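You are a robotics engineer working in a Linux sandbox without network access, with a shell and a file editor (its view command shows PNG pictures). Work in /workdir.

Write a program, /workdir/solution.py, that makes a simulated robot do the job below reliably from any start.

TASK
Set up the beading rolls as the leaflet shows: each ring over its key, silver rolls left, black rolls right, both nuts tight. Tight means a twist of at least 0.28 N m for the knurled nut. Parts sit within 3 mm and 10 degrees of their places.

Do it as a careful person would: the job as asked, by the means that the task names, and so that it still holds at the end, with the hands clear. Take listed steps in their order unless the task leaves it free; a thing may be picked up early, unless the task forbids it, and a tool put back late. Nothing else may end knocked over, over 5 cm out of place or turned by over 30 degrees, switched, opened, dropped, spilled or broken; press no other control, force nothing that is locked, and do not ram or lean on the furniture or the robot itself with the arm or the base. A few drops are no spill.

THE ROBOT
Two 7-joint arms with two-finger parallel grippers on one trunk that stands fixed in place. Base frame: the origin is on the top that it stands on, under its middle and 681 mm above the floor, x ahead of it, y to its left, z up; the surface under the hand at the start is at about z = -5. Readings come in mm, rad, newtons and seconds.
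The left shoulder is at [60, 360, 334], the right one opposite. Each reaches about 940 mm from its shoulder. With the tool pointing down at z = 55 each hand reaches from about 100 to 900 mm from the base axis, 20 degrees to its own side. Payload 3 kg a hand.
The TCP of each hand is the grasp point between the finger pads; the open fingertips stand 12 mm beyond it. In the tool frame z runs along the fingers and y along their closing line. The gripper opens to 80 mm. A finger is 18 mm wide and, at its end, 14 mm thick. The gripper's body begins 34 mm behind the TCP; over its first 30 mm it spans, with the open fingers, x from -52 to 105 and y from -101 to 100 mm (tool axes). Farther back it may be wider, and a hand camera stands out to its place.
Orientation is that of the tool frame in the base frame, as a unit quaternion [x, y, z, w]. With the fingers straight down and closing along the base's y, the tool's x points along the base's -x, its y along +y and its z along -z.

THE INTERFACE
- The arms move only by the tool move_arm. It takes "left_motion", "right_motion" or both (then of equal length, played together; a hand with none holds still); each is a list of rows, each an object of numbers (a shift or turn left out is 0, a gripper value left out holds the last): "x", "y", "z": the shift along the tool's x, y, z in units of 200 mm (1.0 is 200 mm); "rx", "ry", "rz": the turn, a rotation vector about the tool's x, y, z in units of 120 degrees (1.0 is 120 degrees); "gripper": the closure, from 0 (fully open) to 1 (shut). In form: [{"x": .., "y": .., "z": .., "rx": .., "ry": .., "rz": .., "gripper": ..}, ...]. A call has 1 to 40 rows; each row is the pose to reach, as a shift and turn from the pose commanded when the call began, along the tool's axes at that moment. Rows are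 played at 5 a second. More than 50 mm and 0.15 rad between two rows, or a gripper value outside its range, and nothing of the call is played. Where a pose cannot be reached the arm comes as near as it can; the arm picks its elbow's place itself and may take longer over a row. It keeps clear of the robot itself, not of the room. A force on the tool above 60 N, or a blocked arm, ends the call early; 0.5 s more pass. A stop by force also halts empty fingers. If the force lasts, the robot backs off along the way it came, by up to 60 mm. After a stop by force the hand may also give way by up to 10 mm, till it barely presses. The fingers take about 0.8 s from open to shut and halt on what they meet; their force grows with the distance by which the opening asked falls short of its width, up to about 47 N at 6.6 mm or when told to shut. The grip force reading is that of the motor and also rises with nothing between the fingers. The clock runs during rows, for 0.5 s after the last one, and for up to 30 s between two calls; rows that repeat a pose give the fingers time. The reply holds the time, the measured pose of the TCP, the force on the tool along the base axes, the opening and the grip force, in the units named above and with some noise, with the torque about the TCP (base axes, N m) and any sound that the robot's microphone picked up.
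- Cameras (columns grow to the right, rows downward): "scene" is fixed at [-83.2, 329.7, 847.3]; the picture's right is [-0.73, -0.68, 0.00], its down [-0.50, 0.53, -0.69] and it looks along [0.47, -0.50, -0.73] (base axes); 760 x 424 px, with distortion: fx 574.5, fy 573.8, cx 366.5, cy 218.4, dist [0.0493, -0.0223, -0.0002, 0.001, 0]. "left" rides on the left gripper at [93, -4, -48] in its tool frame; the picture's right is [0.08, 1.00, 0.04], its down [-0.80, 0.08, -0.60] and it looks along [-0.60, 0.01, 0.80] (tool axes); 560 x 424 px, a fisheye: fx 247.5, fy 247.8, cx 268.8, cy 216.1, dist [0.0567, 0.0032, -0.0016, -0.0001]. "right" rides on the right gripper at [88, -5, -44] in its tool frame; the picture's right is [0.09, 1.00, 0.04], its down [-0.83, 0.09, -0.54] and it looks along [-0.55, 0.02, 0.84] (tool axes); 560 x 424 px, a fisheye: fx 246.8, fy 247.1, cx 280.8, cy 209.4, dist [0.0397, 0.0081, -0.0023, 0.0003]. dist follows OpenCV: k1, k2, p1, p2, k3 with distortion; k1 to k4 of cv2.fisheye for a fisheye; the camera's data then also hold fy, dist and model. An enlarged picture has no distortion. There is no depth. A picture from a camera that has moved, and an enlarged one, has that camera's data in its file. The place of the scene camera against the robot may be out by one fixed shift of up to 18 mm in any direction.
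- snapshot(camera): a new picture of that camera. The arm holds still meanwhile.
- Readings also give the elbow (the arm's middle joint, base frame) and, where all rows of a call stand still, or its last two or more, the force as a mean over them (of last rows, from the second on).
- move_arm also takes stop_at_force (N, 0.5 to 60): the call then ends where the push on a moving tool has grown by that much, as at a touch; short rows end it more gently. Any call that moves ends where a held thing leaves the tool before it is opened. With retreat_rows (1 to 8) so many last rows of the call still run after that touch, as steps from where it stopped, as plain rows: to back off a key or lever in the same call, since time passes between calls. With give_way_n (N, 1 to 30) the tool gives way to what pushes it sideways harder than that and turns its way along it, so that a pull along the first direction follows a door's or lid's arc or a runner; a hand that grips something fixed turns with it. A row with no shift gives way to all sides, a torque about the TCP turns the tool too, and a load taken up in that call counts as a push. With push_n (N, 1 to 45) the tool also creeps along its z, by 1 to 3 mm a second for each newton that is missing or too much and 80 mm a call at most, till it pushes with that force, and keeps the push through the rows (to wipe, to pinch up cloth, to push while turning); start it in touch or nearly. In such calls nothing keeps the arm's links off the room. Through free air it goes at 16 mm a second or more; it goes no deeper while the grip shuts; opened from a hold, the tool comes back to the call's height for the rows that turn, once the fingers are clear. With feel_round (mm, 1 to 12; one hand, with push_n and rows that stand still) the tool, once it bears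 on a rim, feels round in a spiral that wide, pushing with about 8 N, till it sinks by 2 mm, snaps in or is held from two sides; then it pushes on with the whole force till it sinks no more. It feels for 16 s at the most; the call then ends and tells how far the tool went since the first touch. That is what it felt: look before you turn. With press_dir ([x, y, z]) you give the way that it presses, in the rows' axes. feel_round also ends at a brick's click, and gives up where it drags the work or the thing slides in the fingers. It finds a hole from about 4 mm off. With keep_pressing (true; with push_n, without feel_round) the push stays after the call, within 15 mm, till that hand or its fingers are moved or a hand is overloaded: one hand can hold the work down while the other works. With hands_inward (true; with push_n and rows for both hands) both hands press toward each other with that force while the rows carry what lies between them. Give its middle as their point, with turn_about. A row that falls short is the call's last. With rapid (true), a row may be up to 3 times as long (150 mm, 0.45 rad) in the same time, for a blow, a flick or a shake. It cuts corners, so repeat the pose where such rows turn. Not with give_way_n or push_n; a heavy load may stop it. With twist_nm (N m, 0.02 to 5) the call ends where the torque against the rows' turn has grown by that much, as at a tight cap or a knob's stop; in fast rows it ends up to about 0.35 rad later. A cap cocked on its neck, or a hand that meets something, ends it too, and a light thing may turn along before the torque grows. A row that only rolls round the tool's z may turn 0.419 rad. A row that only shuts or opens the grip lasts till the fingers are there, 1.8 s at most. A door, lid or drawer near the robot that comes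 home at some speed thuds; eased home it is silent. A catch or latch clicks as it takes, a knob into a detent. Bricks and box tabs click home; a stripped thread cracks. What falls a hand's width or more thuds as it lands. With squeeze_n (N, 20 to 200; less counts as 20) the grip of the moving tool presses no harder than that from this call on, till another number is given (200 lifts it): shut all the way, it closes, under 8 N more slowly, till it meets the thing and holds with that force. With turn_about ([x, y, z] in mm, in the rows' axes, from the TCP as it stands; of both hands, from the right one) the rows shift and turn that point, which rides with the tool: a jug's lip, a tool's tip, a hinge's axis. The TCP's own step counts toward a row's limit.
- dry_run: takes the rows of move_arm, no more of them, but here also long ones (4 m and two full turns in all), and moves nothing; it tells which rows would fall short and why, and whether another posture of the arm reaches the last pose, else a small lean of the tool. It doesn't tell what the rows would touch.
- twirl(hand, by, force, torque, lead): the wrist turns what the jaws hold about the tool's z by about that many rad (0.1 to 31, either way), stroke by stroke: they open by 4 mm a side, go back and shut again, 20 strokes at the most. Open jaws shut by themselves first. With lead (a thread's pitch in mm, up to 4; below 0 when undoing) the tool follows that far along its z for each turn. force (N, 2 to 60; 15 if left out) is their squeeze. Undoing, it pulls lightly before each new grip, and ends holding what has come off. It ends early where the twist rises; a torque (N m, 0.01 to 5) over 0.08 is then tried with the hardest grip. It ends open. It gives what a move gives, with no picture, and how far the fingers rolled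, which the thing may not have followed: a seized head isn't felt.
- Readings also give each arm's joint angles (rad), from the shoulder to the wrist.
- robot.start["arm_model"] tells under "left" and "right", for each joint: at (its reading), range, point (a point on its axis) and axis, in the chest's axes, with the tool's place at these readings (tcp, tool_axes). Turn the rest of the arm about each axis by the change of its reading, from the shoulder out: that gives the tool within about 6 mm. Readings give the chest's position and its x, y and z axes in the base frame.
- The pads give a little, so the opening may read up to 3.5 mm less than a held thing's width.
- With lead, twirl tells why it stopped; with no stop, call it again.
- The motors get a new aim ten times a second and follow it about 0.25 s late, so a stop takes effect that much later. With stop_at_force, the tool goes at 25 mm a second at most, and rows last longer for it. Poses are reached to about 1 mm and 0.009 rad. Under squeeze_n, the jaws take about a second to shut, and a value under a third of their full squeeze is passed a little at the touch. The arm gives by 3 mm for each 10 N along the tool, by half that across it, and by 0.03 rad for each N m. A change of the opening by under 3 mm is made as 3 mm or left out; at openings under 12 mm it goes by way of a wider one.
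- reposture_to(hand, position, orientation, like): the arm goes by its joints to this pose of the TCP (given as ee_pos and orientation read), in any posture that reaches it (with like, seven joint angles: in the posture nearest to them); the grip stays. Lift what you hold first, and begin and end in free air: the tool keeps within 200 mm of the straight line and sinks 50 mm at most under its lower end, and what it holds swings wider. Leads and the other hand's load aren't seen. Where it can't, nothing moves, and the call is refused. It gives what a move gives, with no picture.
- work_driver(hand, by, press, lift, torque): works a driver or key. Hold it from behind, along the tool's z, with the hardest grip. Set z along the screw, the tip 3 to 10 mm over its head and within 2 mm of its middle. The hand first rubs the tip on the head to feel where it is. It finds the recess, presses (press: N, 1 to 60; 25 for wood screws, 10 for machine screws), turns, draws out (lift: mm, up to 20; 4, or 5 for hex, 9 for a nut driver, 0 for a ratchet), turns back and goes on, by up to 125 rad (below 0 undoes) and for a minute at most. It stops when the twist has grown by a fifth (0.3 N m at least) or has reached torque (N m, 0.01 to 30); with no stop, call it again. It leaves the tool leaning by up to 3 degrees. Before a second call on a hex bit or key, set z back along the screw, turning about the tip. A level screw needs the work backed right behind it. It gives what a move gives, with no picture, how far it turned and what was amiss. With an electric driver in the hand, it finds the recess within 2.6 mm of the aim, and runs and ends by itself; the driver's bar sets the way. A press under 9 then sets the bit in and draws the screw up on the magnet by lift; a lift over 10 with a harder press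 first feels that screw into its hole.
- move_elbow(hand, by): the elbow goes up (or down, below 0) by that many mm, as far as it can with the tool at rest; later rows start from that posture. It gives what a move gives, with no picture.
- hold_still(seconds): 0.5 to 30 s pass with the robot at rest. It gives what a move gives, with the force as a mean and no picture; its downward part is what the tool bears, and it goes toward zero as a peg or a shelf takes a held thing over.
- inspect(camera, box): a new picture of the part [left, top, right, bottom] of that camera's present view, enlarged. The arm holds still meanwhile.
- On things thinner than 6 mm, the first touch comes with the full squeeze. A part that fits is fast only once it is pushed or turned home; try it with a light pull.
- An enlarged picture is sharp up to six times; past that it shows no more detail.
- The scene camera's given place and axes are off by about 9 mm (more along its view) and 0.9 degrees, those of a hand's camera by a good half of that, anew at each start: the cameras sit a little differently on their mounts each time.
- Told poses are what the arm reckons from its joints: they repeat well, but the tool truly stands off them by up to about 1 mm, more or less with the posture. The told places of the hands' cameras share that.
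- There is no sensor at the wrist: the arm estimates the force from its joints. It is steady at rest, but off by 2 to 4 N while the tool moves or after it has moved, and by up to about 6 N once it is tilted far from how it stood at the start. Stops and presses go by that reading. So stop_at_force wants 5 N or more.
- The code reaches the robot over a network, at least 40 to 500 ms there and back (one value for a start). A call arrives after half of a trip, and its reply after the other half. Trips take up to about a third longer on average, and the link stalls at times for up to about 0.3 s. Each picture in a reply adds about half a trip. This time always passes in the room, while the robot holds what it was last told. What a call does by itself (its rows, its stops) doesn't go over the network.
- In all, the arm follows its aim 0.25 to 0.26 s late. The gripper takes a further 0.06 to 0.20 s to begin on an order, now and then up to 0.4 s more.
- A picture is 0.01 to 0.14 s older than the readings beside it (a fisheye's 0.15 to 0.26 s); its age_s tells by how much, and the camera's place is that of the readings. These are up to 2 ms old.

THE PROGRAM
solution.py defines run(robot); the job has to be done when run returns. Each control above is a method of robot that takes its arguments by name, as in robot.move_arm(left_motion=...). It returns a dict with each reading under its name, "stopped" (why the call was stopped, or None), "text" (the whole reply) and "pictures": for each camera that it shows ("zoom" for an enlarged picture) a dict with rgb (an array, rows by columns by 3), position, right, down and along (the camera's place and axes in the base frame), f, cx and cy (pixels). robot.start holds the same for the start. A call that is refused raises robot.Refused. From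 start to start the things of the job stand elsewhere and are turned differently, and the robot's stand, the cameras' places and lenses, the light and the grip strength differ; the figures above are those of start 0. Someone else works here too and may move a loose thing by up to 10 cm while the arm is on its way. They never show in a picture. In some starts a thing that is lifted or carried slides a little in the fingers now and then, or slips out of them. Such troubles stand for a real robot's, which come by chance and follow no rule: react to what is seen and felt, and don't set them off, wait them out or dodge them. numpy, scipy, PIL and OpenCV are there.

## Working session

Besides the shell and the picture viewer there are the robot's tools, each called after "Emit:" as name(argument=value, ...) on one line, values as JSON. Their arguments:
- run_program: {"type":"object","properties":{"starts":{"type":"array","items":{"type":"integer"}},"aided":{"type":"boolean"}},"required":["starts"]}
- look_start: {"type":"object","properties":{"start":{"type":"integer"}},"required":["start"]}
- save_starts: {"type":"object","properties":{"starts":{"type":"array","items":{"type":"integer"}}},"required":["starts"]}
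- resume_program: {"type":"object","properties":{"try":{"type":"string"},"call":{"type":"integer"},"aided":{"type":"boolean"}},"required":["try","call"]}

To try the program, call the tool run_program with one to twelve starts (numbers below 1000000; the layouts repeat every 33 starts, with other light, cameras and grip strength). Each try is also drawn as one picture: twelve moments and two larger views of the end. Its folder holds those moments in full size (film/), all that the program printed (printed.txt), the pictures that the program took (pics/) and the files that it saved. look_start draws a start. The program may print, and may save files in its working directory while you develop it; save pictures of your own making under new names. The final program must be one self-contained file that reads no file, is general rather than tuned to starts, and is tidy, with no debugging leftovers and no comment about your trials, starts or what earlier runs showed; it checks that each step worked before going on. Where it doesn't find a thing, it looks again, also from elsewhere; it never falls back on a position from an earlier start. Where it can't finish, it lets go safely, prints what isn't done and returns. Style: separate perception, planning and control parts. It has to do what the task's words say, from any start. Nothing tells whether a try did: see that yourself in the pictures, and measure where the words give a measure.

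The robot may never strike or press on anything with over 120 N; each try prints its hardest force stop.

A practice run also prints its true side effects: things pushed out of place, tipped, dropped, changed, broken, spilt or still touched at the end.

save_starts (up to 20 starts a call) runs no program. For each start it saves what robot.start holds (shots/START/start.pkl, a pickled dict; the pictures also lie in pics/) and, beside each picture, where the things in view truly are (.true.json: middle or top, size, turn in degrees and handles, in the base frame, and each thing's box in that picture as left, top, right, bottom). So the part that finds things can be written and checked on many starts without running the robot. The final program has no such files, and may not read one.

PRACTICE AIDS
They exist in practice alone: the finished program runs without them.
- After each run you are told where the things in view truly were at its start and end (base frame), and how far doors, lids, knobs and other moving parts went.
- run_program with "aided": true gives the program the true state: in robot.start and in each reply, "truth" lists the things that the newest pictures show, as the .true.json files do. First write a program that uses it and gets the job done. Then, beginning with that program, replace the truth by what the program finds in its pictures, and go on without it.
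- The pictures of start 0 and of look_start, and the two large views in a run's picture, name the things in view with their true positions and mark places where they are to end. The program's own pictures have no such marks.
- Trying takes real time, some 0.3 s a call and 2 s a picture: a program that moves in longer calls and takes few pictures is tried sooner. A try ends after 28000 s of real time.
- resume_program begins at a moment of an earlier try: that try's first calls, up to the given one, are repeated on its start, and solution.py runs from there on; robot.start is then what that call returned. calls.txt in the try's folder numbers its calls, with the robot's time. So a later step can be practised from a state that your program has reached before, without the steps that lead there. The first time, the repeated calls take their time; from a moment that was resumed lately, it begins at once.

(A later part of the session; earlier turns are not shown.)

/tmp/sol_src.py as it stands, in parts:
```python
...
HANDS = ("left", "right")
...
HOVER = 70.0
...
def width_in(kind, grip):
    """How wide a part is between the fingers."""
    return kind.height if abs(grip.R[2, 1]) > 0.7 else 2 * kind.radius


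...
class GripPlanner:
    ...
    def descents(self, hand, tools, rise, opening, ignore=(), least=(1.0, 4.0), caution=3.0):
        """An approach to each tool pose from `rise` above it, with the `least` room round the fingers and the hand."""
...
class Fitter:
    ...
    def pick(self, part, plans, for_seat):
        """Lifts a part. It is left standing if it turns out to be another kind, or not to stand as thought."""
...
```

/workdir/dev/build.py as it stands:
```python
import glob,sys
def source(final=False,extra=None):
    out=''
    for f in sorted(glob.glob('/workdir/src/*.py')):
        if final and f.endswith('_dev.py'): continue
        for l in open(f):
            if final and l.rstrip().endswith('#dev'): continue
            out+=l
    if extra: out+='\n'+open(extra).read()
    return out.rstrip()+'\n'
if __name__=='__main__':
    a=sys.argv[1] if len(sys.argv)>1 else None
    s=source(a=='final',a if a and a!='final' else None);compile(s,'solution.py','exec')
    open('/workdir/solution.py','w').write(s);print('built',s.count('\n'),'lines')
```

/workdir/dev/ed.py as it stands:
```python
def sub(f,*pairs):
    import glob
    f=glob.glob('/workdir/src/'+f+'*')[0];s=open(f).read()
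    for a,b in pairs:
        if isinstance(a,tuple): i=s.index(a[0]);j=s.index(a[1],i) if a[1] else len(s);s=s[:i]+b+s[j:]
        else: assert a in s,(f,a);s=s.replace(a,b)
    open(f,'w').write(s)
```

```bash
cd /workdir && cat src/44_grips.py
```

```text
# ======================================================================================
# Planning: seats, grips and places to set a part down
# ======================================================================================

LEAFLET_RINGS = [(LONG_SPACER, LONG_SPACER), (TRIPLE_RIDGED, TRIPLE_GROOVED), (SHORT_SPACER, SHORT_SPACER),
                 (TWIN_RIDGED, TWIN_GROOVED), (BUSH, BUSH)]

FINGERTIP = 12.0
PALM_DEPTH = 30.0  # how far past the TCP a shaft may reach toward the palm
HOVER = 70.0
EASY = 4.5  # a way to do a step that costs less than this needs no search for a better one
GUIDE_PITCH = 52 * DEG
GRIP_YAWS = 36


@dataclass
class Seat:
    """Where a part's top face is to end, and the height of the tips that its bores go over on the way."""
    kind: Kind
    pose: Pose
    tip_z: float
    side: int = 0

    @property
    def name(self):
        return {LEFT: "left ", RIGHT: "right ", 0: ""}[self.side] + self.kind.name

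    @property
    def hover(self):
        """Where the part waits over its seat; the rim guide, held by one end, needs room to sag."""
        return self.above_tips(60 if self.kind.name == GUIDE.name else 30)

    def above_tips(self, gap):
        return self.pose.raised(self.tip_z + gap + self.kind.height - self.pose.p[2])

    def release(self, grip):
        """The lowest pose to which a hand with this grip can lead the part."""
        if self.kind.is_bar:
            return self.pose
        return self.pose.raised(max(self.tip_z - PALM_DEPTH - grip.p[2] - self.pose.p[2], 0))


def leaflet_seats(fixture):
    """The seats of all parts, in the order of the leaflet's steps."""
    def seat(kind, x, side, foot, turn, tip):
        pose = Pose(fixture.point(x, side * fixture.HALF_SPAN, foot + kind.height), fixture.pose.R @ rot_z(turn))
        return Seat(kind.sized(fixture), pose, fixture.point(0, 0, tip)[2], side)

    seats, level = [], 0.0
    for layer in LEAFLET_RINGS + [(BRIDGE,), (NUT, NUT)]:
        for kind, side in zip(layer, (LEFT, RIGHT) if len(layer) == 2 else (0,)):
            seats.append(seat(kind, fixture.SHAFT_X, side, level, np.pi if side else np.pi / 2, fixture.SHAFT_TOP))
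        level += layer[0].height
    return seats + [seat(GUIDE, fixture.PIN_X, 0, 0.0, np.pi / 2, fixture.PIN_TOP)]


def least_height(axes, opening):
    """How high the TCP has to be for a hand that is turned like this to stay off the bench."""
    corners = [(x, side * (opening / 2 + 14), FINGERTIP, 0) for x in (-9, 9) for side in (-1, 1)]
    balls = np.concatenate([HAND_BALLS + [0, 0, 0, 1.5], corners])
    return 2.5 - (balls[:, :3] @ axes[2] - balls[:, 3]).min()


def plain_grips(kind, pitches, roll=0.0, yaws=None):
    """Tool poses, in the part's frame, that take it across its middle; a roll lowers one finger."""
    grips, yaws = [], full_turn(2 if kind.is_bar else GRIP_YAWS) if yaws is None else yaws
    for pitch in pitches:
        axes = from_rotvec([roll, 0, 0]) @ tool_axes(0.0, pitch)
        z = max(least_height(axes, approach_opening(kind)) - kind.height, -3.0)
        grips += [Pose(R=rot_z(yaw)) @ Pose((0, -0.5 * (FINGERTIP + z) * np.tan(roll), z), axes) for yaw in yaws]
    return grips


def fitting_grips(kind, leaning):
    """The grips with which a part can be put in its seat: from straight above, or else with the hand leaning.

    The rim guide goes in below the stacks, so it is always held by one end with the hand leaning away from them.
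    """
    if kind.name == GUIDE.name:
        by_end = Pose((kind.half_length - 4.5, 0, 22 - kind.height), tool_axes(0.0, GUIDE_PITCH))
        return [by_end, Pose(R=rot_z(np.pi)) @ by_end]
    return plain_grips(kind, np.array([14, 28, 40] if leaning else [0]) * DEG)


def fetching_grips(kind):
    """Sets of grips with which a part can be moved on the bench, for ever more cramped places."""
    def shifted(grips, shifts):
        return [grip.shifted(shift * (np.eye(3)[0] if kind.is_bar else unit(grip.R[:, 0] * [1, 1, 0])))
                for shift in shifts for grip in grips]

    yield plain_grips(kind, np.array([0, 12, -12, 24, -22]) * DEG)
    shifts = about(0.7, 0.35) * kind.half_length if kind.is_bar else about(3.5, 3.5)
    yield shifted(plain_grips(kind, np.array([0, 7, -7, 14, -14, 21, -21, 28, -27, 36, 44, 50]) * DEG), shifts)
    pitches = np.array([-27, -18, -9, 0, 12, 24, 36, 44, 50]) * DEG
    roll = min(np.arcsin((kind.height - 6) / (2 * kind.radius + 20)), 16 * DEG)
    grips = plain_grips(kind, pitches, roll) + plain_grips(kind, pitches, -roll)
    if kind.is_bar:
        grips += plain_grips(kind, pitches, yaws=(np.array([-40, -30, -18, 18, 30, 40]) + [[0], [180]]).ravel() * DEG)
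    yield shifted(grips, shifts)


def righting_grips(part, bench_z):
    """Grips on a fallen part whose closing line lies level, so that the part turns upright as the hand tips."""
    kind, axes = part.kind, part.pose.R
    line = axes[:, 1 + (abs(axes[2, 1]) > 0.5)] if kind.is_bar else np.cross(axes[:, 2], UP)
    yaws = np.arctan2(-line[0], line[1]) + full_turn(2 if kind.is_bar or abs(axes[2, 2]) < 0.97 else 24)
    shifts = np.array([0, -0.55, 0.55, -0.75, 0.75]) * kind.half_length if kind.is_bar else [0]
    grips, body = [], Part(kind, Pose()).solid
    for yaw, pitch, shift, back in itertools.product(yaws, np.arange(-48, 56, 6) * DEG, shifts, (2, 6)):
        tool = Pose(part.pose.apply((shift, 0, -kind.height / 2)), tool_axes(yaw, pitch)) @ Pose((0, 0, -back))
        lift = max(bench_z + least_height(tool.R, 80) - tool.p[2], 0)
        grip = part.pose.inverse() @ tool.raised(lift)
        balls = grip.apply(HAND_BALLS[:, :3])
        balls[:, 2] = np.maximum(balls[:, 2], -kind.height - balls[:, 2])
        if back + lift < 9 and (body.distance(balls) > HAND_BALLS[:, 3] + 1).all():
            grips.append(grip)
    return grips


def stands(kind, grip):
    """The ways to stand a part on the bench: how it is turned, how far off that it may be let go, and a cost.

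    A nut that is upside down is first stood on its side, and a bar that lies on its side first on its end.
    """
    if kind.collar:
        return [(np.eye(3), 25 * DEG, 0)] + [(from_rotvec(grip.R[:, 1] * turn * DEG), 10 * DEG, 8) for turn in (-90, 90)]
    slack = 10 * DEG if kind.is_bar else 0.6 * np.arctan2(2 * kind.radius, kind.height)
    upright = [(np.eye(3), slack, 0), (from_rotvec([np.pi, 0, 0]), slack, 0)]
    return upright + [(rot_y(turn * DEG), 0, 8) for turn in (-90, 90) if kind.is_bar]


@dataclass
class Landing:
    """A part's pose, over a point of the bench, when it is let go; it is `sure` if the part then stands upright as it is."""
    pose: Pose
    cost: float
    sure: bool


def landing(kind, grip):
    """How a held part is best let go. A hand cannot lean far near the bench, so the part may have to tip the rest."""
    options, corners = [], np.concatenate(kind.bodies)
    for stand, slack, cost in stands(kind, grip):
        for share in about(1, 0.2) if slack else [0]:
            turned = stand @ from_rotvec(grip.R[:, 1] * share * slack)
            touching = -(corners @ turned[2]).min()
            drop = max(least_height(turned @ grip.R, 80) - 1.5 - grip.p @ turned[2] - touching, 0)
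            pose = Pose((*turned[:2, 2] * kind.height / 2, touching + drop), turned)
            options.append(Landing(pose, cost + 2 * abs(share) + max(drop - 2, 0) / 3, pose.tilt < DEG and drop < 3))
    return min(options, key=lambda option: option.cost)


def width_in(kind, grip):
    """How wide a part is between the fingers."""
    return kind.height if abs(grip.R[2, 1]) > 0.7 else 2 * kind.radius


def skew(kind, grip):
    """How far a bar has to turn to lie square between the fingers."""
    return wrap(np.arctan2(-grip.R[0, 1], grip.R[1, 1]), np.pi) if kind.is_bar else 0.0


def approach_opening(kind, askew=False):
    return 80.0 if askew else min(2 * kind.radius + 11, 80.0)


def release_opening(kind):
    return 2 * kind.radius + (3 if kind.name == GUIDE.name else 7)


def lean_cost(kind, tool):
    """Parts are best fitted from straight above, a nut most of all."""
    lean = np.pi - tool.tilt
    return 0.0 if kind.name == GUIDE.name or lean < 0.1 else 2 * lean + (6.0 if kind.name == NUT.name else 0.7)


def part_balls(kind, pose):
    """Balls that hold a part, in the frame in which its pose is given."""
    along = np.linspace(-1, 1, 5 if kind.is_bar else 1) * max(kind.half_length - 0.6 * kind.radius, 0)
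    middles = pose.apply([(x, 0, -kind.height / 2) for x in along])
    return np.c_[middles, np.full(len(along), np.hypot(kind.radius, kind.height / 2))]


def stacked(poses):
    return np.array([pose.p for pose in poses]), np.array([pose.R for pose in poses])


@dataclass
class Approach:
    """A posture from which a hand goes straight down to a tool pose."""
    hand: str
    posture: np.ndarray
    tool: Pose
    cost: float
    opening: float


class GripPlanner:
    """Chooses the hand and the grip for a part, and where to set it down when no grip serves all the way."""

    def __init__(self, planner):
        self.planner = planner
        self.room = planner.room

    def descents(self, hand, tools, rise, opening, ignore=(), least=(1.0, 4.0), caution=3.0):
        """An approach to each tool pose from `rise` above it, with the `least` room round the fingers and the hand."""
        p, R = stacked(tools)
        cost, postures = np.zeros(len(p)), np.zeros((len(p), 7))
        levels = p + np.linspace(0, rise, 4)[:, None, None] * UP
        for balls, needed, wanted in zip((finger_balls(opening), HAND_BALLS), least, (4.0, 15.0)):
            gap = self.planner.tool_gap(hand, levels, R, balls, (BENCH, *ignore)).min(0)
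            cost += np.where(gap > needed, caution * np.exp(-np.maximum(gap, 0) / wanted), np.inf)
        roomy = np.isfinite(cost)
        if roomy.any():
            p, R = p[roomy], R[roomy]
            postures[roomy], strain = self.planner.best_postures(hand, p + rise * UP, R, [(p + rise / 2 * UP, R), (p, R)])
            cost[roomy] += strain
        return [Approach(hand, *each, opening) for each in zip(postures, tools, cost)]

    def picks(self, hand, part, grips, least=(1.0, 4.0)):
        opening = approach_opening(part.kind, any(abs(skew(part.kind, grip)) > 0.1 for grip in grips))
        return self.descents(hand, [part.pose @ grip for grip in grips], HOVER, opening, (part,), least)

    def fittings(self, hand, seat, grips):
        """For each grip the best approach to a seat. A bar may go in either way round, a nut any way."""
        turns = [0.0] if seat.kind.keyway else full_turn(2 if seat.kind.is_bar else 24 if len(grips) == 1 else 4)
        rise = seat.hover.p[2] - seat.release(grips[0]).p[2]
        least = (-4.0, -4.0) if seat.kind.name == GUIDE.name else (0.0, 0.0)
        options = [self.descents(hand, [seat.release(grip) @ Pose(R=rot_z(turn)) @ grip for grip in grips], rise,
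                                 release_opening(seat.kind), least=least, caution=0.0) for turn in turns]
        return [min(each, key=lambda option: option.cost) for each in zip(*options)]

    def fitting_costs(self, seat):
        """The grips that serve a seat best, and for each hand what a fitting with each of them costs."""
        grips, costs = [], {hand: [] for hand in HANDS}
        for leaning in (False, True):
            more = fitting_grips(seat.kind, leaning)
            grips += more
            for hand in HANDS:
                costs[hand] += [f.cost + lean_cost(seat.kind, f.tool) for f in self.fittings(hand, seat, more)]
            if np.min(list(costs.values())) < EASY - 1:
                break
        return grips, costs

    def least_fitting_cost(self, seat):
        return np.min(list(self.fitting_costs(seat)[1].values()))

    def change_cost(self, approach):
        return 0.15 * np.abs(approach.posture - self.planner.joints_of(approach.hand)).max()

    def direct(self, part, seat):
        """The best picks after which the same hand can fit the part."""
        options = []
        for leaning in (False, True):
            grips = fitting_grips(part.kind, leaning)
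            for hand in HANDS:
                for pick, fitting in zip(self.picks(hand, part, grips), self.fittings(hand, seat, grips)):
                    extra = fitting.cost + self.change_cost(pick) + lean_cost(part.kind, pick.tool)
                    options.append(replace(pick, cost=pick.cost + extra))
            if min(option.cost for option in options) < EASY:
                break
        return shortlist(options)

    def fetch(self, part, least=(1.0, 2.0)):
        """The best picks just to move the part, with the `least` room round the fingers and the hand."""
        options = []
        for enough, grips in zip((EASY - 1, EASY + 3, 0), fetching_grips(part.kind)):
            for hand, askew in itertools.product(HANDS, (False, True)):
                some = [grip for grip in grips if askew == (abs(skew(part.kind, grip)) > 0.1)]
                for pick, grip in zip(some and self.picks(hand, part, some, least), some):
                    oddness = (np.pi - grip.tilt + np.hypot(*grip.p[:2]) / max(part.kind.half_length, 12)
                               + 3 * abs(grip.R[2, 1]) + 2 * abs(skew(part.kind, grip)))
                    options.append(replace(pick, cost=pick.cost + 2 * oddness))
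            if min(option.cost for option in options) < enough:
                break
        return shortlist(options)

    def gets_hemmed_in(self, part, stacks):
        """Whether a part will be much harder to get at than now once these others are mounted."""
        def effort():
            return min((plan.cost for plan in self.fetch(part)), default=np.inf)

        mounted, self.room.mounted = self.room.mounted, stacks
        later = effort()
        self.room.mounted = mounted
        return later > EASY + 3 and later > effort() + 4

    def righting(self, part):
        """The best picks of a fallen part after which the hand can stand it up."""
        grips, options = righting_grips(part, self.room.bench_z), []
        costs = [landing(part.kind, grip).cost + 2 * abs(grip.p[0]) / max(part.kind.half_length, 30) for grip in grips]
        for hand in HANDS if grips else ():
            opening = min(width_in(part.kind, grips[0]) + 14, 80.0)
            picks = self.descents(hand, [part.pose @ grip for grip in grips], HOVER, opening, (part,), (-2.0, 0.0))
            options += [replace(pick, cost=pick.cost + 2 * cost) for pick, cost in zip(picks, costs)]
        return shortlist(options)

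    def free_spots(self, kind, start, goal):
        """Places on the bench with room for a part and a hand, well apart from each other, the best first."""
        grid = bench_grid((200, 620), (-760, 420), self.room.bench_z + 4, 20).reshape(-1, 3)
        room = self.room.distance(grid, (BENCH,))
        high = self.room.distance(grid + 110 * UP, (BENCH,))
        detour = np.linalg.norm(grid - start, axis=1) + np.linalg.norm(grid - goal, axis=1)
        merit = np.minimum(room - kind.half_length, 70) + 0.3 * np.minimum(high, 150) - 0.06 * detour
        for arm in self.planner.arms.values():
            merit -= 0.4 * np.maximum(340 - np.linalg.norm((grid - arm.shoulder)[:, :2], axis=1), 0)
        spots = []
        for i in np.argsort(-merit):
            if room[i] > max(kind.radius, kind.half_length) + 14 and all(np.linalg.norm(grid[i] - s) > 70 for s in spots):
                spots.append(grid[i])
        return [spot - 4 * UP for spot in spots]

    def staging(self, hand, kind, grip, seat):
        """The best approaches to set a held part down so that a hand can then take it to its seat."""
        grips, fit_costs = self.fitting_costs(seat)
        turns, options, release = full_turn(36 if kind.is_bar else 12), [], landing(kind, grip).pose @ grip
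        start = self.planner.arms[hand].pose(self.planner.joints_of(hand)).p
        for count, spot in enumerate(self.free_spots(kind, start, seat.pose.p), 1):
            part = Part(kind, Pose(spot).raised(kind.height))
            poses = [Pose(part.pose.p, rot_z(turn)) for turn in turns]
            onward = np.full(len(turns), np.inf)
            for h in HANDS:
                if kind.is_bar:
                    picks = self.descents(h, [pose @ g for pose in poses for g in grips], HOVER, approach_opening(kind))
                    costs = np.reshape([p.cost for p in picks], (len(turns), -1))
                else:
                    costs = np.reshape([p.cost for p in self.picks(h, part, grips)], (-1, GRIP_YAWS))
                    costs = np.array([np.roll(costs, -i * GRIP_YAWS // len(turns), 1).ravel() for i in range(len(turns))])
                onward = np.minimum(onward, (costs + fit_costs[h]).min(1))
            downs = self.descents(hand, [Pose(spot, rot_z(turn)) @ release for turn in turns], HOVER, width_in(kind, grip) + 11)
            options += [replace(down, cost=down.cost + cost) for down, cost in zip(downs, onward)]
            if min(option.cost for option in options) < np.min(list(fit_costs.values())) + 0.6 * count:
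                break
        return shortlist(options)


def shortlist(approaches):
    """The few cheapest approaches that differ in hand or posture."""
    chosen = []
    for approach in sorted((a for a in approaches if np.isfinite(a.cost)), key=lambda a: a.cost):
        if all(a.hand != approach.hand or np.abs(a.posture - approach.posture).max() > 0.5 for a in chosen):
            chosen.append(approach)
    return chosen[:4]
```

```bash
cd /workdir && python3 - <<'EOF'
exec(open('/workdir/dev/ed.py').read())
sub('44',("""        for hand in HANDS if grips else ():
            opening = min(width_in(part.kind, grips[0]) + 14, 80.0)
            picks = self.descents(hand, [part.pose @ grip for grip in grips], HOVER, opening, (part,), (-2.0, 0.0))
            options += [replace(pick, cost=pick.cost + 2 * cost) for pick, cost in zip(picks, costs)]
""","""        for hand, (least, risk) in itertools.product(HANDS if grips else (), (((-2.0, 0.0), 0), ((-3.0, -6.0), 12))):
            opening = min(width_in(part.kind, grips[0]) + 14, 80.0)
            picks = self.descents(hand, [part.pose @ grip for grip in grips], HOVER, opening, (part,), least)
            options += [replace(pick, cost=pick.cost + 2 * cost + risk) for pick, cost in zip(picks, costs)]
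"""))
EOF
python3 dev/build.py
```

```text
built 2915 lines
```

Emit:
run_program(starts=[49,51,57,39,41,34,23,32])

```text
start 49: the program ran to its end; ended at 1220 s after 431 calls; force stops 0; side effects: none; picture: runs/030_start49/film.png
truly, at the start (base frame, mm): long spacer middle [191.0, 216.0, 10.0], turned -172.0 degrees; triple ridged roll middle [299.0, 200.0, 10.0], turned 26.0 degrees; short spacer middle [327.0, -401.0, 5.0], turned 9.0 degrees; twin ridged roll middle [314.0, -98.0, 12.0], turned 167.0 degrees; brass bush middle [361.0, -296.0, 5.0], turned -101.0 degrees; long spacer middle [185.0, -108.0, 10.0], turned -16.0 degrees; triple grooved roll middle [463.0, -273.0, 10.0], turned -151.0 degrees; short spacer middle [396.0, 420.0, 5.0], turned 165.0 degrees; twin grooved roll middle [403.0, 121.0, 12.0], turned -53.0 degrees; brass bush middle [111.0, 5.0, 5.0], turned 69.0 degrees; steady bridge middle [282.0, -235.0, 5.0], turned -86.0 degrees; rim guide middle [388.0, 251.0, 12.0], turned 69.0 degrees; knurled nut middle [395.0, 36.0, 6.0], turned -26.0 degrees; knurled nut middle [90.0, -132.0, 6.0], turned 57.0 degrees; leaflet middle [554.0, 37.0, 117.0], turned -89.0 degrees
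truly, at the end (base frame, mm): long spacer middle [289.0, 68.0, 33.0], turned -89.0 degrees; triple ridged roll middle [289.0, 68.0, 59.0], turned -89.0 degrees; short spacer middle [289.0, 69.0, 80.0], turned -87.0 degrees; twin ridged roll middle [289.0, 68.0, 103.0], turned -87.0 degrees; brass bush middle [289.0, 68.0, 126.0], turned -88.0 degrees; triple grooved roll middle [291.0, -5.0, 59.0], turned -91.0 degrees; short spacer middle [290.0, -5.0, 80.0], turned -88.0 degrees; twin grooved roll middle [290.0, -5.0, 103.0], turned -88.0 degrees; brass bush middle [290.0, -5.0, 126.0], turned -89.0 degrees; steady bridge middle [289.0, 31.0, 142.0], turned -89.0 degrees; rim guide middle [233.0, 30.0, 35.0], turned -89.0 degrees; knurled nut middle [289.0, 68.0, 159.0], turned -100.0 degrees; knurled nut middle [291.0, -5.0, 159.0], turned -134.0 degrees
The roll set is assembled.

start 51: the program ran to its end; ended at 1419 s after 1267 calls; force stops 392, the hardest at 116 N; side effects: none; picture: runs/030_start51/film.png
truly, at the start (base frame, mm): long spacer middle [148.0, -29.0, 13.0], turned -103.0 degrees; triple ridged roll middle [225.0, -160.0, 13.0], turned 1.0 degrees; short spacer middle [524.0, 122.0, 8.0], turned -178.0 degrees; twin ridged roll middle [181.0, 32.0, 15.0], turned -136.0 degrees; brass bush middle [407.0, 192.0, 8.0], turned -66.0 degrees; long spacer middle [433.0, -21.0, 13.0], turned 177.0 degrees; triple grooved roll middle [325.0, -218.0, 13.0], turned -2.0 degrees; short spacer middle [452.0, -234.0, 8.0], turned -53.0 degrees; brass bush middle [442.0, 87.0, 8.0], turned 141.0 degrees; steady bridge middle [570.0, -373.0, 8.0], turned 137.0 degrees; rim guide middle [417.0, 312.0, 15.0], turned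 37.0 degrees; knurled nut middle [306.0, -328.0, 9.0], turned -131.0 degrees; knurled nut middle [565.0, 230.0, 9.0], turned -98.0 degrees; leaflet middle [650.0, -52.0, 136.0], turned -94.0 degrees; spray bottle middle [661.0, -601.0, 144.0], turned -87.0 degrees
truly, at the end (base frame, mm): long spacer middle [350.0, -23.0, 35.0], turned -93.0 degrees; triple ridged roll middle [225.0, -160.0, 13.0], turned 1.0 degrees; short spacer middle [524.0, 122.0, 8.0], turned -178.0 degrees; twin ridged roll middle [181.0, 32.0, 15.0], turned -136.0 degrees; brass bush middle [407.0, 192.0, 8.0], turned -66.0 degrees; long spacer middle [433.0, -21.0, 13.0], turned 177.0 degrees; triple grooved roll middle [325.0, -218.0, 13.0], turned -2.0 degrees; short spacer middle [452.0, -234.0, 8.0], turned -53.0 degrees; brass bush middle [442.0, 87.0, 8.0], turned 141.0 degrees; steady bridge middle [570.0, -373.0, 8.0], turned 137.0 degrees; rim guide middle [417.0, 312.0, 15.0], turned 37.0 degrees; knurled nut middle [306.0, -328.0, 9.0], turned -131.0 degrees; knurled nut middle [565.0, 230.0, 9.0], turned -98.0 degrees; leaflet middle [650.0, -52.0, 136.0], turned -94.0 degrees
Not done: right long spacer, left triple ridged roll, right triple grooved roll, left short spacer, right short spacer, left twin ridged roll, right twin grooved roll, left brass bush, right brass bush, steady bridge, left knurled nut, right knurled nut, rim guide - no arm gets there

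start 57: the program ran to its end; ended at 979 s after 546 calls; force stops 0; side effects: none; picture: runs/030_start57/film.png
truly, at the start (base frame, mm): long spacer middle [85.0, -151.0, 10.0], turned -25.0 degrees; triple ridged roll middle [358.0, -231.0, 10.0], turned 65.0 degrees; short spacer middle [231.0, -664.0, 5.0], turned 16.0 degrees; twin ridged roll middle [264.0, -271.0, 12.0], turned -119.0 degrees; brass bush middle [423.0, -335.0, 5.0], turned 1.0 degrees; long spacer middle [351.0, -418.0, 10.0], turned -125.0 degrees; triple grooved roll middle [208.0, -61.0, 10.0], turned -156.0 degrees; short spacer middle [239.0, -754.0, 5.0], turned -8.0 degrees; twin grooved roll middle [77.0, -557.0, 12.0], turned -120.0 degrees; brass bush middle [391.0, -687.0, 5.0], turned -85.0 degrees; steady bridge middle [322.0, -622.0, 5.0], turned -124.0 degrees; rim guide middle [258.0, -141.0, 12.0], turned 17.0 degrees; knurled nut middle [442.0, -127.0, 6.0], turned 87.0 degrees; knurled nut middle [116.0, -677.0, 6.0], turned -144.0 degrees; leaflet middle [547.0, -443.0, 132.0], turned -96.0 degrees; cup lid middle [436.0, 19.0, 9.0], turned 63.0 degrees
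truly, at the end (base frame, mm): long spacer middle [273.0, -407.0, 33.0], turned -96.0 degrees; triple ridged roll middle [272.0, -407.0, 60.0], turned -96.0 degrees; twin ridged roll middle [272.0, -406.0, 105.0], turned -95.0 degrees; brass bush middle [272.0, -407.0, 129.0], turned -95.0 degrees; long spacer middle [265.0, -481.0, 33.0], turned -95.0 degrees; triple grooved roll middle [265.0, -481.0, 60.0], turned -94.0 degrees; short spacer middle [272.0, -406.0, 81.0], turned -95.0 degrees; twin grooved roll middle [266.0, -481.0, 105.0], turned -97.0 degrees; brass bush middle [266.0, -481.0, 129.0], turned -95.0 degrees; steady bridge middle [270.0, -444.0, 146.0], turned -95.0 degrees; rim guide middle [258.0, -141.0, 12.0], turned 17.0 degrees; knurled nut middle [273.0, -407.0, 167.0], turned 57.0 degrees; knurled nut middle [116.0, -677.0, 6.0], turned -144.0 degrees; leaflet middle [547.0, -443.0, 132.0], turned -96.0 degrees
Not done: left knurled nut, right knurled nut, rim guide - the nut neither goes home nor comes off

start 39: the program ran to its end; ended at 1480 s after 636 calls; force stops 0; side effects: none; picture: runs/030_start39/film.png
truly, at the start (base frame, mm): long spacer middle [364.0, -557.0, 8.0], turned -142.0 degrees; triple ridged roll middle [317.0, -287.0, 8.0], turned -9.0 degrees; short spacer middle [393.0, 70.0, 3.0], turned 71.0 degrees; twin ridged roll middle [412.0, -315.0, 10.0], turned 39.0 degrees; brass bush middle [429.0, -497.0, 3.0], turned 27.0 degrees; long spacer middle [205.0, 183.0, 8.0], turned 55.0 degrees; triple grooved roll middle [560.0, 144.0, 8.0], turned 151.0 degrees; short spacer middle [205.0, -86.0, 3.0], turned 62.0 degrees; twin grooved roll middle [218.0, -477.0, 10.0], turned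 49.0 degrees; brass bush middle [466.0, 164.0, 3.0], turned 7.0 degrees; steady bridge middle [108.0, -218.0, 3.0], turned -94.0 degrees; rim guide middle [200.0, 293.0, 10.0], turned -5.0 degrees; knurled nut middle [120.0, -38.0, 4.0], turned -13.0 degrees; knurled nut middle [395.0, -428.0, 4.0], turned 0.0 degrees; deionised water jug middle [568.0, -621.0, 138.0], turned 23.0 degrees; leaflet middle [622.0, -132.0, 130.0], turned -89.0 degrees
truly, at the end (base frame, mm): long spacer middle [332.0, -153.0, 30.0], turned -93.0 degrees; triple ridged roll middle [332.0, -72.0, 57.0], turned -89.0 degrees; short spacer middle [333.0, -73.0, 78.0], turned -93.0 degrees; twin ridged roll middle [333.0, -73.0, 101.0], turned -91.0 degrees; brass bush middle [332.0, -153.0, 125.0], turned -90.0 degrees; long spacer middle [332.0, -72.0, 30.0], turned -87.0 degrees; triple grooved roll middle [332.0, -153.0, 57.0], turned -93.0 degrees; short spacer middle [332.0, -153.0, 78.0], turned -90.0 degrees; twin grooved roll middle [332.0, -153.0, 101.0], turned -90.0 degrees; brass bush middle [332.0, -73.0, 124.0], turned -93.0 degrees; steady bridge middle [332.0, -113.0, 141.0], turned 90.0 degrees; rim guide middle [271.0, -113.0, 32.0], turned 90.0 degrees; knurled nut middle [333.0, -153.0, 158.0], turned -49.0 degrees; knurled nut middle [333.0, -72.0, 158.0], turned 159.0 degrees
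The roll set is assembled.

start 41: the program ran to its end; ended at 3226 s after 2850 calls; force stops 669, the hardest at 106 N; side effects: none; picture: runs/030_start41/film.png
truly, at the start (base frame, mm): long spacer middle [309.0, -264.0, 12.0], turned -78.0 degrees; triple ridged roll middle [227.0, -284.0, 12.0], turned 6.0 degrees; short spacer middle [288.0, -606.0, 7.0], turned -32.0 degrees; twin ridged roll middle [162.0, -650.0, 14.0], turned 71.0 degrees; brass bush middle [371.0, -146.0, 7.0], turned -19.0 degrees; long spacer middle [445.0, -402.0, 12.0], turned 64.0 degrees; triple grooved roll middle [258.0, -125.0, 12.0], turned 5.0 degrees; short spacer middle [557.0, -120.0, 7.0], turned -72.0 degrees; twin grooved roll middle [260.0, -704.0, 14.0], turned 95.0 degrees; brass bush middle [474.0, -841.0, 7.0], turned -41.0 degrees; steady bridge middle [185.0, -813.0, 7.0], turned 146.0 degrees; rim guide middle [159.0, -192.0, 13.0], turned -179.0 degrees; knurled nut middle [458.0, -159.0, 8.0], turned 22.0 degrees; knurled nut middle [397.0, -645.0, 8.0], turned 61.0 degrees; leaflet middle [620.0, -441.0, 127.0], turned -88.0 degrees; cup lid middle [315.0, 75.0, 12.0], turned 74.0 degrees
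truly, at the end (base frame, mm): long spacer middle [343.0, -413.0, 33.0], turned -90.0 degrees; triple ridged roll middle [344.0, -413.0, 58.0], turned -86.0 degrees; short spacer middle [347.0, -490.0, 79.0], turned -89.0 degrees; twin ridged roll middle [343.0, -413.0, 101.0], turned -88.0 degrees; brass bush middle [371.0, -146.0, 7.0], turned -19.0 degrees; long spacer middle [346.0, -489.0, 33.0], turned -88.0 degrees; triple grooved roll middle [346.0, -489.0, 58.0], turned -87.0 degrees; short spacer middle [344.0, -413.0, 79.0], turned -88.0 degrees; twin grooved roll middle [260.0, -704.0, 14.0], turned 95.0 degrees; brass bush middle [474.0, -841.0, 7.0], turned -41.0 degrees; rim guide middle [159.0, -192.0, 13.0], turned -179.0 degrees; knurled nut middle [458.0, -159.0, 8.0], turned 22.0 degrees; knurled nut middle [397.0, -645.0, 8.0], turned 61.0 degrees; spice cup middle [327.0, 791.0, 18.0], turned 92.0 degrees; spice cup middle [248.0, 700.0, 18.0], turned 92.0 degrees; spice cup middle [330.0, 703.0, 18.0], turned 92.0 degrees
Not done: left twin ridged roll, right twin grooved roll, left brass bush, right brass bush, steady bridge, left knurled nut, right knurled nut, rim guide - no hand can take it

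start 34: the program ran to its end; ended at 612 s after 495 calls; force stops 0; side effects: none; picture: runs/030_start34/film.png
truly, at the start (base frame, mm): long spacer middle [174.0, 33.0, 11.0], turned -126.0 degrees; triple ridged roll middle [389.0, -437.0, 11.0], turned 152.0 degrees; short spacer middle [323.0, 94.0, 6.0], turned 168.0 degrees; twin ridged roll middle [323.0, -23.0, 14.0], turned 74.0 degrees; brass bush middle [497.0, -595.0, 6.0], turned 126.0 degrees; long spacer middle [171.0, -461.0, 11.0], turned -155.0 degrees; triple grooved roll middle [487.0, 28.0, 11.0], turned 39.0 degrees; short spacer middle [172.0, -322.0, 6.0], turned -23.0 degrees; twin grooved roll middle [275.0, -490.0, 14.0], turned -43.0 degrees; brass bush middle [249.0, -43.0, 6.0], turned -24.0 degrees; steady bridge middle [417.0, -663.0, 6.0], turned -1.0 degrees; rim guide middle [425.0, 195.0, 14.0], turned -172.0 degrees; knurled nut middle [120.0, -113.0, 7.0], turned 76.0 degrees; knurled nut middle [366.0, -510.0, 7.0], turned 97.0 degrees; leaflet middle [566.0, -244.0, 143.0], turned -76.0 degrees; cup lid middle [402.0, 355.0, 10.0], turned 44.0 degrees
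truly, at the end (base frame, mm): long spacer middle [333.0, -194.0, 36.0], turned -84.0 degrees; triple ridged roll middle [333.0, -194.0, 66.0], turned -81.0 degrees; short spacer middle [333.0, -194.0, 90.0], turned -84.0 degrees; twin ridged roll middle [323.0, -23.0, 14.0], turned 74.0 degrees; brass bush middle [497.0, -595.0, 6.0], turned 126.0 degrees; long spacer middle [341.0, -267.0, 36.0], turned -82.0 degrees; triple grooved roll middle [340.0, -267.0, 66.0], turned -82.0 degrees; short spacer middle [172.0, -322.0, 6.0], turned -23.0 degrees; twin grooved roll middle [275.0, -490.0, 14.0], turned -43.0 degrees; brass bush middle [249.0, -43.0, 6.0], turned -24.0 degrees; steady bridge middle [417.0, -663.0, 6.0], turned -1.0 degrees; rim guide middle [425.0, 195.0, 14.0], turned -172.0 degrees; knurled nut middle [120.0, -113.0, 7.0], turned 76.0 degrees; knurled nut middle [366.0, -510.0, 7.0], turned 97.0 degrees; leaflet middle [566.0, -244.0, 143.0], turned -76.0 degrees
Not done: right short spacer, left twin ridged roll, right twin grooved roll, left brass bush, right brass bush, steady bridge, left knurled nut, right knurled nut, rim guide - no hand can take it

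start 23: the program ran to its end; ended at 1469 s after 590 calls; force stops 0; side effects: none; picture: runs/030_start23/film.png
truly, at the start (base frame, mm): long spacer middle [162.0, 248.0, 9.0], turned 6.0 degrees; triple ridged roll middle [203.0, -234.0, 9.0], turned -84.0 degrees; short spacer middle [88.0, 38.0, 4.0], turned 29.0 degrees; twin ridged roll middle [342.0, -216.0, 10.0], turned -87.0 degrees; brass bush middle [360.0, 263.0, 4.0], turned -1.0 degrees; long spacer middle [123.0, -46.0, 9.0], turned -76.0 degrees; triple grooved roll middle [224.0, 149.0, 9.0], turned -34.0 degrees; short spacer middle [267.0, 103.0, 4.0], turned -121.0 degrees; twin grooved roll middle [235.0, 305.0, 10.0], turned 18.0 degrees; brass bush middle [345.0, -20.0, 4.0], turned 96.0 degrees; steady bridge middle [192.0, -445.0, 4.0], turned 34.0 degrees; rim guide middle [152.0, 143.0, 10.0], turned 118.0 degrees; knurled nut middle [322.0, -113.0, 5.0], turned 168.0 degrees; knurled nut middle [282.0, -308.0, 5.0], turned 40.0 degrees; plastic cup middle [451.0, 354.0, 43.0], turned 108.0 degrees; leaflet middle [486.0, -40.0, 128.0], turned -90.0 degrees
truly, at the end (base frame, mm): triple ridged roll middle [244.0, -7.0, 51.0], turned -89.0 degrees; twin ridged roll middle [244.0, -7.0, 90.0], turned -91.0 degrees; brass bush middle [244.0, -7.0, 110.0], turned -90.0 degrees; triple grooved roll middle [244.0, -73.0, 51.0], turned -86.0 degrees; short spacer middle [245.0, -7.0, 69.0], turned -90.0 degrees; twin grooved roll middle [244.0, -73.0, 90.0], turned -90.0 degrees; brass bush middle [244.0, -74.0, 110.0], turned -90.0 degrees; steady bridge middle [244.0, -40.0, 124.0], turned -91.0 degrees; rim guide middle [193.0, -40.0, 30.0], turned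 90.0 degrees; knurled nut middle [244.0, -74.0, 139.0], turned 37.0 degrees; knurled nut middle [244.0, -7.0, 139.0], turned -120.0 degrees; leaflet middle [486.0, -40.0, 128.0], turned -90.0 degrees
The roll set is assembled.

start 32: the program ran to its end; ended at 905 s after 716 calls; force stops 123, the hardest at 115 N; side effects: none; picture: runs/030_start32/film.png
truly, at the start (base frame, mm): long spacer middle [403.0, 24.0, 3.0], turned -64.0 degrees; triple ridged roll middle [463.0, 99.0, 3.0], turned -7.0 degrees; short spacer middle [77.0, -235.0, -1.0], turned 63.0 degrees; twin ridged roll middle [170.0, -626.0, 5.0], turned 157.0 degrees; brass bush middle [374.0, -397.0, -1.0], turned -59.0 degrees; long spacer middle [360.0, -318.0, 3.0], turned -47.0 degrees; triple grooved roll middle [179.0, -230.0, 3.0], turned 45.0 degrees; short spacer middle [267.0, -540.0, -1.0], turned 163.0 degrees; twin grooved roll middle [227.0, -351.0, 5.0], turned 143.0 degrees; brass bush middle [387.0, -70.0, -1.0], turned 50.0 degrees; steady bridge middle [400.0, -550.0, -1.0], turned 103.0 degrees; rim guide middle [248.0, 120.0, 5.0], turned 114.0 degrees; knurled nut middle [266.0, -15.0, 0.0], turned -160.0 degrees; knurled nut middle [109.0, 64.0, 0.0], turned 71.0 degrees; spray bottle middle [599.0, 141.0, 121.0], turned -116.0 degrees; leaflet middle [544.0, -237.0, 109.0], turned -95.0 degrees
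truly, at the end (base frame, mm): long spacer middle [289.0, -180.0, 24.0], turned -94.0 degrees; triple ridged roll middle [288.0, -180.0, 49.0], turned -96.0 degrees; short spacer middle [282.0, -250.0, 69.0], turned -95.0 degrees; twin ridged roll middle [288.0, -180.0, 91.0], turned -92.0 degrees; brass bush middle [374.0, -397.0, -1.0], turned -59.0 degrees; long spacer middle [282.0, -250.0, 24.0], turned -94.0 degrees; triple grooved roll middle [282.0, -249.0, 49.0], turned -94.0 degrees; short spacer middle [288.0, -180.0, 69.0], turned -94.0 degrees; twin grooved roll middle [227.0, -351.0, 5.0], turned 143.0 degrees; brass bush middle [387.0, -70.0, -1.0], turned 50.0 degrees; steady bridge middle [400.0, -550.0, -1.0], turned 103.0 degrees; rim guide middle [248.0, 120.0, 5.0], turned 114.0 degrees; knurled nut middle [266.0, -15.0, 0.0], turned -160.0 degrees; knurled nut middle [109.0, 64.0, 0.0], turned 71.0 degrees; leaflet middle [544.0, -237.0, 109.0], turned -95.0 degrees
Not done: left twin ridged roll, right twin grooved roll, left brass bush, right brass bush, steady bridge, left knurled nut, right knurled nut, rim guide - the part slipped out of the fingers
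```

```bash
cd /workdir && python3 dev/sum.py 030 2>&1 | cut -c1-400 | head -80; cat dev/lg.sh; cat src/50_control.py src/54_mover.py
```

```text
030_start23 t1469 The roll set is assembled.
     |RigTwiGroRol: NOTE take back@291x7, it did not go home@295x7 |LefKnuNut: STOP 'stopped in row 3 (left hand): it sank and bears again, or i@512, STOP 'stopped in row 4 (left hand): the torque grew by the amount@519 |RigKnuNut: STOP 'stopped in row 3 (right hand): it sank and bears again, or @541, STOP 'stopped in row 28 (right hand): the torque grew by the amou@548
030_start32 t905 ND left twin ridged roll -the part slipped out of the fingers
     |RigLonSpa: the part slipped out of the @79 |LefTriRidRol: the part slipped out of the @116, NOTE examined triple ridged roll [461.16@142 |RigTriGroRol: it has turned in the fingers@189 |LefShoSpa: it does not stand as it seem@208 |LefTwiRidRol: NOTE take back@287x5, it did not go home@291x4, the part slipped out of the @351, STOP 'stopped in row 2 (right hand): the force on the tool passed@3
030_start34 t610 ND right short spacer -no hand can take it
     |RigLonSpa: it does not stand as it seem@132 |RigShoSpa: blk@257x42, no arm gets there@319x14
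030_start39 t1480 The roll set is assembled.
     |SteBri: the fingers did not get it@312, the part slipped out of the @331x2 |LefKnuNut: STOP 'stopped in row 3 (right hand): it sank and bears again, or @391, STOP 'stopped in row 3 (right hand): the torque grew by the amoun@398 |RigKnuNut: the part slipped out of the @417, REFUSED reposture_to it found no way the@429, NOTE step clear@437, NOTE examined knurled nut [144.57 -88.52@459, it does
030_start41 t3226 ND left twin ridged roll -no hand can take it
     |LefTriRidRol: it has turned in the fingers@152 |RigTriGroRol: it does not stand as it seem@168, NOTE take back@187 |LefTwiRidRol: the part slipped out of the @243x2, NOTE examined twin ridged roll [ 162.21 @263, NOTE take back@283x4, it did not go home@287x3, STOP 'stopped in row 3 (right hand): it sank and bears again, or @295x2, NOTE felt [-1.76 -0.7  -2.36] [0.1 1.1 0@295, NOTE felt [-0.9
030_start49 t1220 The roll set is assembled.
     |survey: NOTE move out knurled nut@84 |RigTriGroRol: it does not stand as it seem@167 |LefKnuNut: STOP 'stopped in row 3 (right hand): it sank and bears again, or @363, STOP 'stopped in row 3 (right hand): the torque grew by the amoun@370 |RigKnuNut: STOP 'stopped in row 3 (left hand): it sank and bears again, or i@395, STOP 'stopped in row 10 (left hand): the torque grew by the amoun@402
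030_start51 t1419 ND right long spacer -no arm gets there
     |LefLonSpa: STOP 'stopped in row 4 (left hand): the force on the tool passed @115 |RigLonSpa: STOP 'stopped in row 2 (left hand): the force on the tool passed @119x361, WAY FAILED left stopped in row 2 (left h@119x361, NOTE step clear@121x368, STOP 'stopped in row 3 (left hand): the force on the tool passed @136x26, WAY FAILED left stopped in row 3 (left h@136x26, blk@143x45, no arm gets ther
030_start57 t979 ND left knurled nut -the nut neither goes home nor comes off
     |RigLonSpa: it has turned in the fingers@128 |LefTriRidRol: it is not where it was seen@162, NOTE examined triple ridged roll [ 304.6@191 |RigTriGroRol: NOTE take back@236 |LefShoSpa: NOTE take back@260 |RigShoSpa: NOTE take back@284 |RigTwiGroRol: NOTE take back@333 |LefBraBus: NOTE take back@362, it did not go home@366 |RigBraBus: NOTE take back@400x2, it did not go home@404x2 |LefKnuNut: S
#!/bin/bash
# lg.sh 017s6 A B [grep -v pattern]
r=$(echo $1 | sed 's/s/_start/'); awk -v a=$2 -v b=$3 '{n=substr($1,2)+0} n>=a&&n<=b' /workdir/runs/$r/log.txt | grep -v -E "${4:-ZZZ}" | sed -E 's/ +/ /g; s/\[ /[/g; s/ t[0-9]+\]/]/' | cut -c1-${W:-170}
# ======================================================================================
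# Control
# ======================================================================================

class Rig:
    """The robot's controls in terms of poses in the base frame."""

    FULL_OPENING = 80.0

    def __init__(self, robot):
        self.robot = robot
        self.readings = dict(robot.start)
        self.arms = {h: Arm(robot.start["arm_model"][h], robot.start["chest position"]) for h in HANDS}
        self.cameras = {h: HandCamera(robot.start["pictures"][h], self.pose(h)) for h in HANDS}
        self.aim = {h: self.pose(h) for h in HANDS}
        self.at_rest = True

    def pose(self, hand):
        axes = Rotation.from_quat(self.readings[hand + "_orientation"]).as_matrix()
        return Pose(self.readings[hand + "_ee_pos"], axes)

    def joints(self, hand):
        return np.array(self.readings[hand + "_joint angles"], float)

    def opening(self, hand):
        return float(self.readings[hand + "_gripper_width"])

    def force(self, hand):
        return np.array(self.readings[hand + "_ft_force"], float)

    def torque(self, hand):
        return np.array(self.readings[hand + "_wrist_torque"], float)

    def call(self, control, **arguments):
        try:
            reply = getattr(self.robot, control)(**arguments)
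        except self.robot.Refused as refusal:
            raise Blocked(f"the robot refused a move ({refusal})") from refusal
        self.readings.update(reply)
        self.at_rest = control == "hold_still"
        return reply

    def rows(self, hand, poses, step, turn):
        """Rows, as shifts and turns, that lead straight from pose to pose, at most `step` mm and `turn` rad each."""
        rows, last = [], self.aim[hand]
        for pose in poses:
            distance, angle = last.gap(pose)
            count = int(max(distance / step, angle / turn) - 1e-6) + 1
            for k in range(1, count + 1):
                change = self.aim[hand].inverse() @ last.toward(pose, k / count)
                rows.append(np.r_[change.p, to_rotvec(change.R)])
            last = pose
        return np.array(rows)

    @staticmethod
    def motion(hand, rows):
        values = (rows / np.repeat([200, 120 * DEG], 3)).tolist()
        return {hand + "_motion": [dict(zip(("x", "y", "z", "rx", "ry", "rz"), row)) for row in values]}

    def move(self, hand, *poses, step=25.0, turn=0.12, **options):
        """Moves the tool straight through the poses; tells why it stopped early, or None."""
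        rows = self.rows(hand, poses, step, turn)
        while len(rows) > 40:
            step, turn = step * 1.1, turn * 1.1
            rows = self.rows(hand, poses, step, turn)
        reply = self.call("move_arm", **self.motion(hand, rows), **options)
        self.note_aim(hand, poses[-1], reply["stopped"], 10.0 if options else 1.3)
        self.check_hold(reply)
        return reply["stopped"]

    def note_aim(self, hand, meant, stopped, within):
        """Keeps track of the pose that the robot holds as commanded, from which the next rows count."""
        measured = self.pose(hand)
        strayed = stopped or meant.gap(measured)[0] > within
        self.aim[hand] = measured if strayed else meant.toward(measured, 0.3 * (within < 2))

    def feel_round(self, hand):
        """Presses lightly downward and circles till what the hand holds sinks over the rim that it bears on."""
        down = (-UP @ self.aim[hand].R).tolist()
        reply = self.call("move_arm", **{hand + "_motion": [{"z": 0.0}] * 3}, push_n=8, feel_round=3, press_dir=down)
        self.aim[hand] = self.pose(hand)
        self.check_hold(reply)

    def reaches(self, hand, poses):
        """Whether the robot itself finds that it can move the tool through these poses."""
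        rows = self.rows(hand, poses[::-1][::len(poses) // 40 + 1][::-1], np.inf, np.inf)
        for before, turn in zip(rows[:, 3:], rows[1:, 3:]):
            turn[:] = min(turn, turn - 2 * np.pi * unit(turn), key=lambda same: np.linalg.norm(same - before))
        return "fall short" not in self.robot.dry_run(**self.motion(hand, rows))["text"]

    def is_at(self, hand, pose, within=8.0):
        distance, angle = self.pose(hand).gap(pose)
        return distance < within and angle < 0.04

    def hop(self, hand, q):
        """Goes to a posture with the joints moving evenly; tells whether the tool got there."""
        pose = self.arms[hand].pose(q)
        try:
            reply = self.call("reposture_to", hand=hand, position=pose.p.tolist(),
                              orientation=Rotation.from_matrix(pose.R).as_quat().tolist(), like=q.tolist())
        except Blocked:
            return False
        arrived = not reply["stopped"] and self.is_at(hand, pose)
        self.aim[hand] = self.pose(hand)
        self.check_hold(reply)
        return arrived

    @staticmethod
    def check_hold(reply):
        if "left the tool" in (reply["stopped"] or ""):
            raise Slipped("the part slipped out of the fingers")

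    def set_opening(self, hand, opening, **options):
        closure = float(np.clip(1 - opening / self.FULL_OPENING, 0, 1))
        self.call("move_arm", **{hand + "_motion": [{"gripper": closure}] * 2}, **options)
        return self.opening(hand)

    def rest(self, seconds=0.5):
        self.call("hold_still", seconds=seconds)

    def look(self, hand, point, radius):
        """An enlarged picture of what lies within `radius` of a point."""
        if not self.at_rest:
            self.rest()
        camera = self.cameras[hand]
        seen = (self.pose(hand) @ camera.mount).local(point)
        half = np.clip(camera.lens.focal[0] * np.arctan(radius / np.linalg.norm(seen)), 30, 165)
        middle = np.clip(camera.lens.pixels(seen), half, camera.lens.size - half)
        box = np.r_[middle - half, middle + half].round().astype(int).tolist()
        return View(self.robot.inspect(camera=hand, box=box)["pictures"]["zoom"], camera, self.opening(hand))



class Mover:
    """Takes the arms through the room, one at a time, while the other waits high up."""

    def __init__(self, rig, planner):
        self.rig = rig
        self.planner = planner
        self.router = Router(planner)
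        self.loads = {hand: np.zeros((0, 4)) for hand in HANDS}

    def balls(self, hand):
        return np.concatenate([HAND_BALLS, finger_balls(self.rig.opening(hand)), self.loads[hand]])

    def follow(self, hand, way):
        """Moves along a way, more slowly with a load; tells whether the tool got to its end."""
        step = 25.0 if len(self.loads[hand]) else 35.0
        poses = way.poses(step)
        for first in range(0, len(poses), 36):
            piece = poses[first:first + 36]
            stopped = self.rig.move(hand, *piece, step=49, turn=0.149)
            if stopped or not self.rig.is_at(hand, piece[-1]):
                log('WAY FAILED', hand, stopped, self.rig.pose(hand).gap(piece[-1])) #dev
                return False
        log('way', hand, len(poses), way.corners[:, :3].round().astype(int).tolist(), 'off', np.abs(self.rig.joints(hand) - way.posture).max(), self.rig.joints(hand)) #dev
        return True

    def follow_any(self, hand, ways, then=()):
        """Moves along the first of the ways that the robot finds within its reach, as well as the poses `then`."""
        way = next((way for way in ways if way and self.rig.reaches(hand, way.poses(35) + list(then))), None)
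        return way is not None and self.follow(hand, way)

    def rise(self, hand):
        rig, router, balls = self.rig, self.router, self.balls(hand)
        for _ in range(8):
            if rig.pose(hand).p[2] > ALOFT:
                return
            if not self.follow_any(hand, router.ways_up(hand, rig.joints(hand), rig.aim[hand], balls)):
                log('NOTE step clear') #dev
                rig.move(hand, router.step_clear(hand, rig.joints(hand), rig.aim[hand], balls), stop_at_force=12)
        if rig.pose(hand).p[2] < ALOFT:
            raise Blocked(f"the {hand} arm found no way up")

    def change_posture(self, hand, goal):
        """Goes by the joints to a posture aloft."""
        self.rise(hand)
        for attempt in range(4):
            route = self.router.route_aloft(hand, self.rig.joints(hand), goal, self.balls(hand), attempt > 1)
            if route and all(self.rig.hop(hand, q) for q in route) and np.abs(self.rig.joints(hand) - goal).max() < 0.25:
                log('hop', hand, len(route), np.abs(self.rig.joints(hand) - goal).max(), goal) #dev
                return
        raise Blocked(f"the {hand} arm cannot change its posture")

    def park(self, hand):
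        if np.abs(self.rig.joints(hand) - PARKED).max() > 0.25:
            self.change_posture(hand, PARKED)
        self.planner.note_resting(hand)

    def travel(self, hand, posture, then=()):
        """Takes the tool to where it is in a posture, in that or another one from which the moves `then` can follow."""
        rig, router, balls = self.rig, self.router, self.balls(hand)
        self.park(other_hand(hand))
        goal = rig.arms[hand].pose(posture)
        if goal.p[2] > ALOFT:
            return self.change_posture(hand, posture)
        planned = self.planner.posture_cost(hand, posture[None], [(pose.p, pose.R) for pose in then])[0]
        limit = planned + (5.0 if len(self.loads[hand]) else 1.0)
        if self.follow_any(hand, router.ways_to(hand, rig.joints(hand), rig.aim[hand], goal, balls, then, limit), then):
            return None
        for back in itertools.islice(router.ways_up(hand, posture, goal, balls), 2):
            self.change_posture(hand, back.posture)
            down = router.best_way(hand, rig.joints(hand), back.corners[None, ::-1], balls, then, gap=6)
            others = router.ways_to(hand, rig.joints(hand), rig.aim[hand], goal, balls, then)
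            if self.follow_any(hand, itertools.chain([down], others), then):
                return None
        if self.follow_any(hand, router.ways_to(hand, rig.joints(hand), rig.aim[hand], goal, balls, then), then):
            return None
        raise Blocked(f"the {hand} arm found no way")

    def approach(self, plans):
        """Goes to the start of the first of these approaches that an arm can get to, and returns it."""
        for plan in plans:
            hover = self.rig.arms[plan.hand].pose(plan.posture)
            try:
                log('approach', plan.hand, plan.tool.p, 'cost', plan.cost, plan.posture) #dev
                self.travel(plan.hand, plan.posture, [hover.toward(plan.tool, 0.5), plan.tool])
                return plan
            except Blocked:
                log('BLOCKED', _tb.format_exc().splitlines()[-1]) #dev
                self.planner.barred[plan.hand].append(plan.posture)
        raise Blocked("no arm gets there")

    def look_from(self, eyes, target, radius, hands=HANDS, yaws=None):
        """A view of what lies round a target from one of these places; None if no arm gets there."""
        options = [(cost, hand, q) for hand in hands for cost, q in self.planner.look_postures(
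            hand, self.rig.cameras[hand].mount, np.array(eyes, float), target, self.balls(hand), yaws)[:2]]
        for _, hand, q in sorted(options, key=lambda option: option[0]):
            try:
                self.travel(hand, q)
                return self.rig.look(hand, target, radius)
            except Blocked:
                continue
        return None
```

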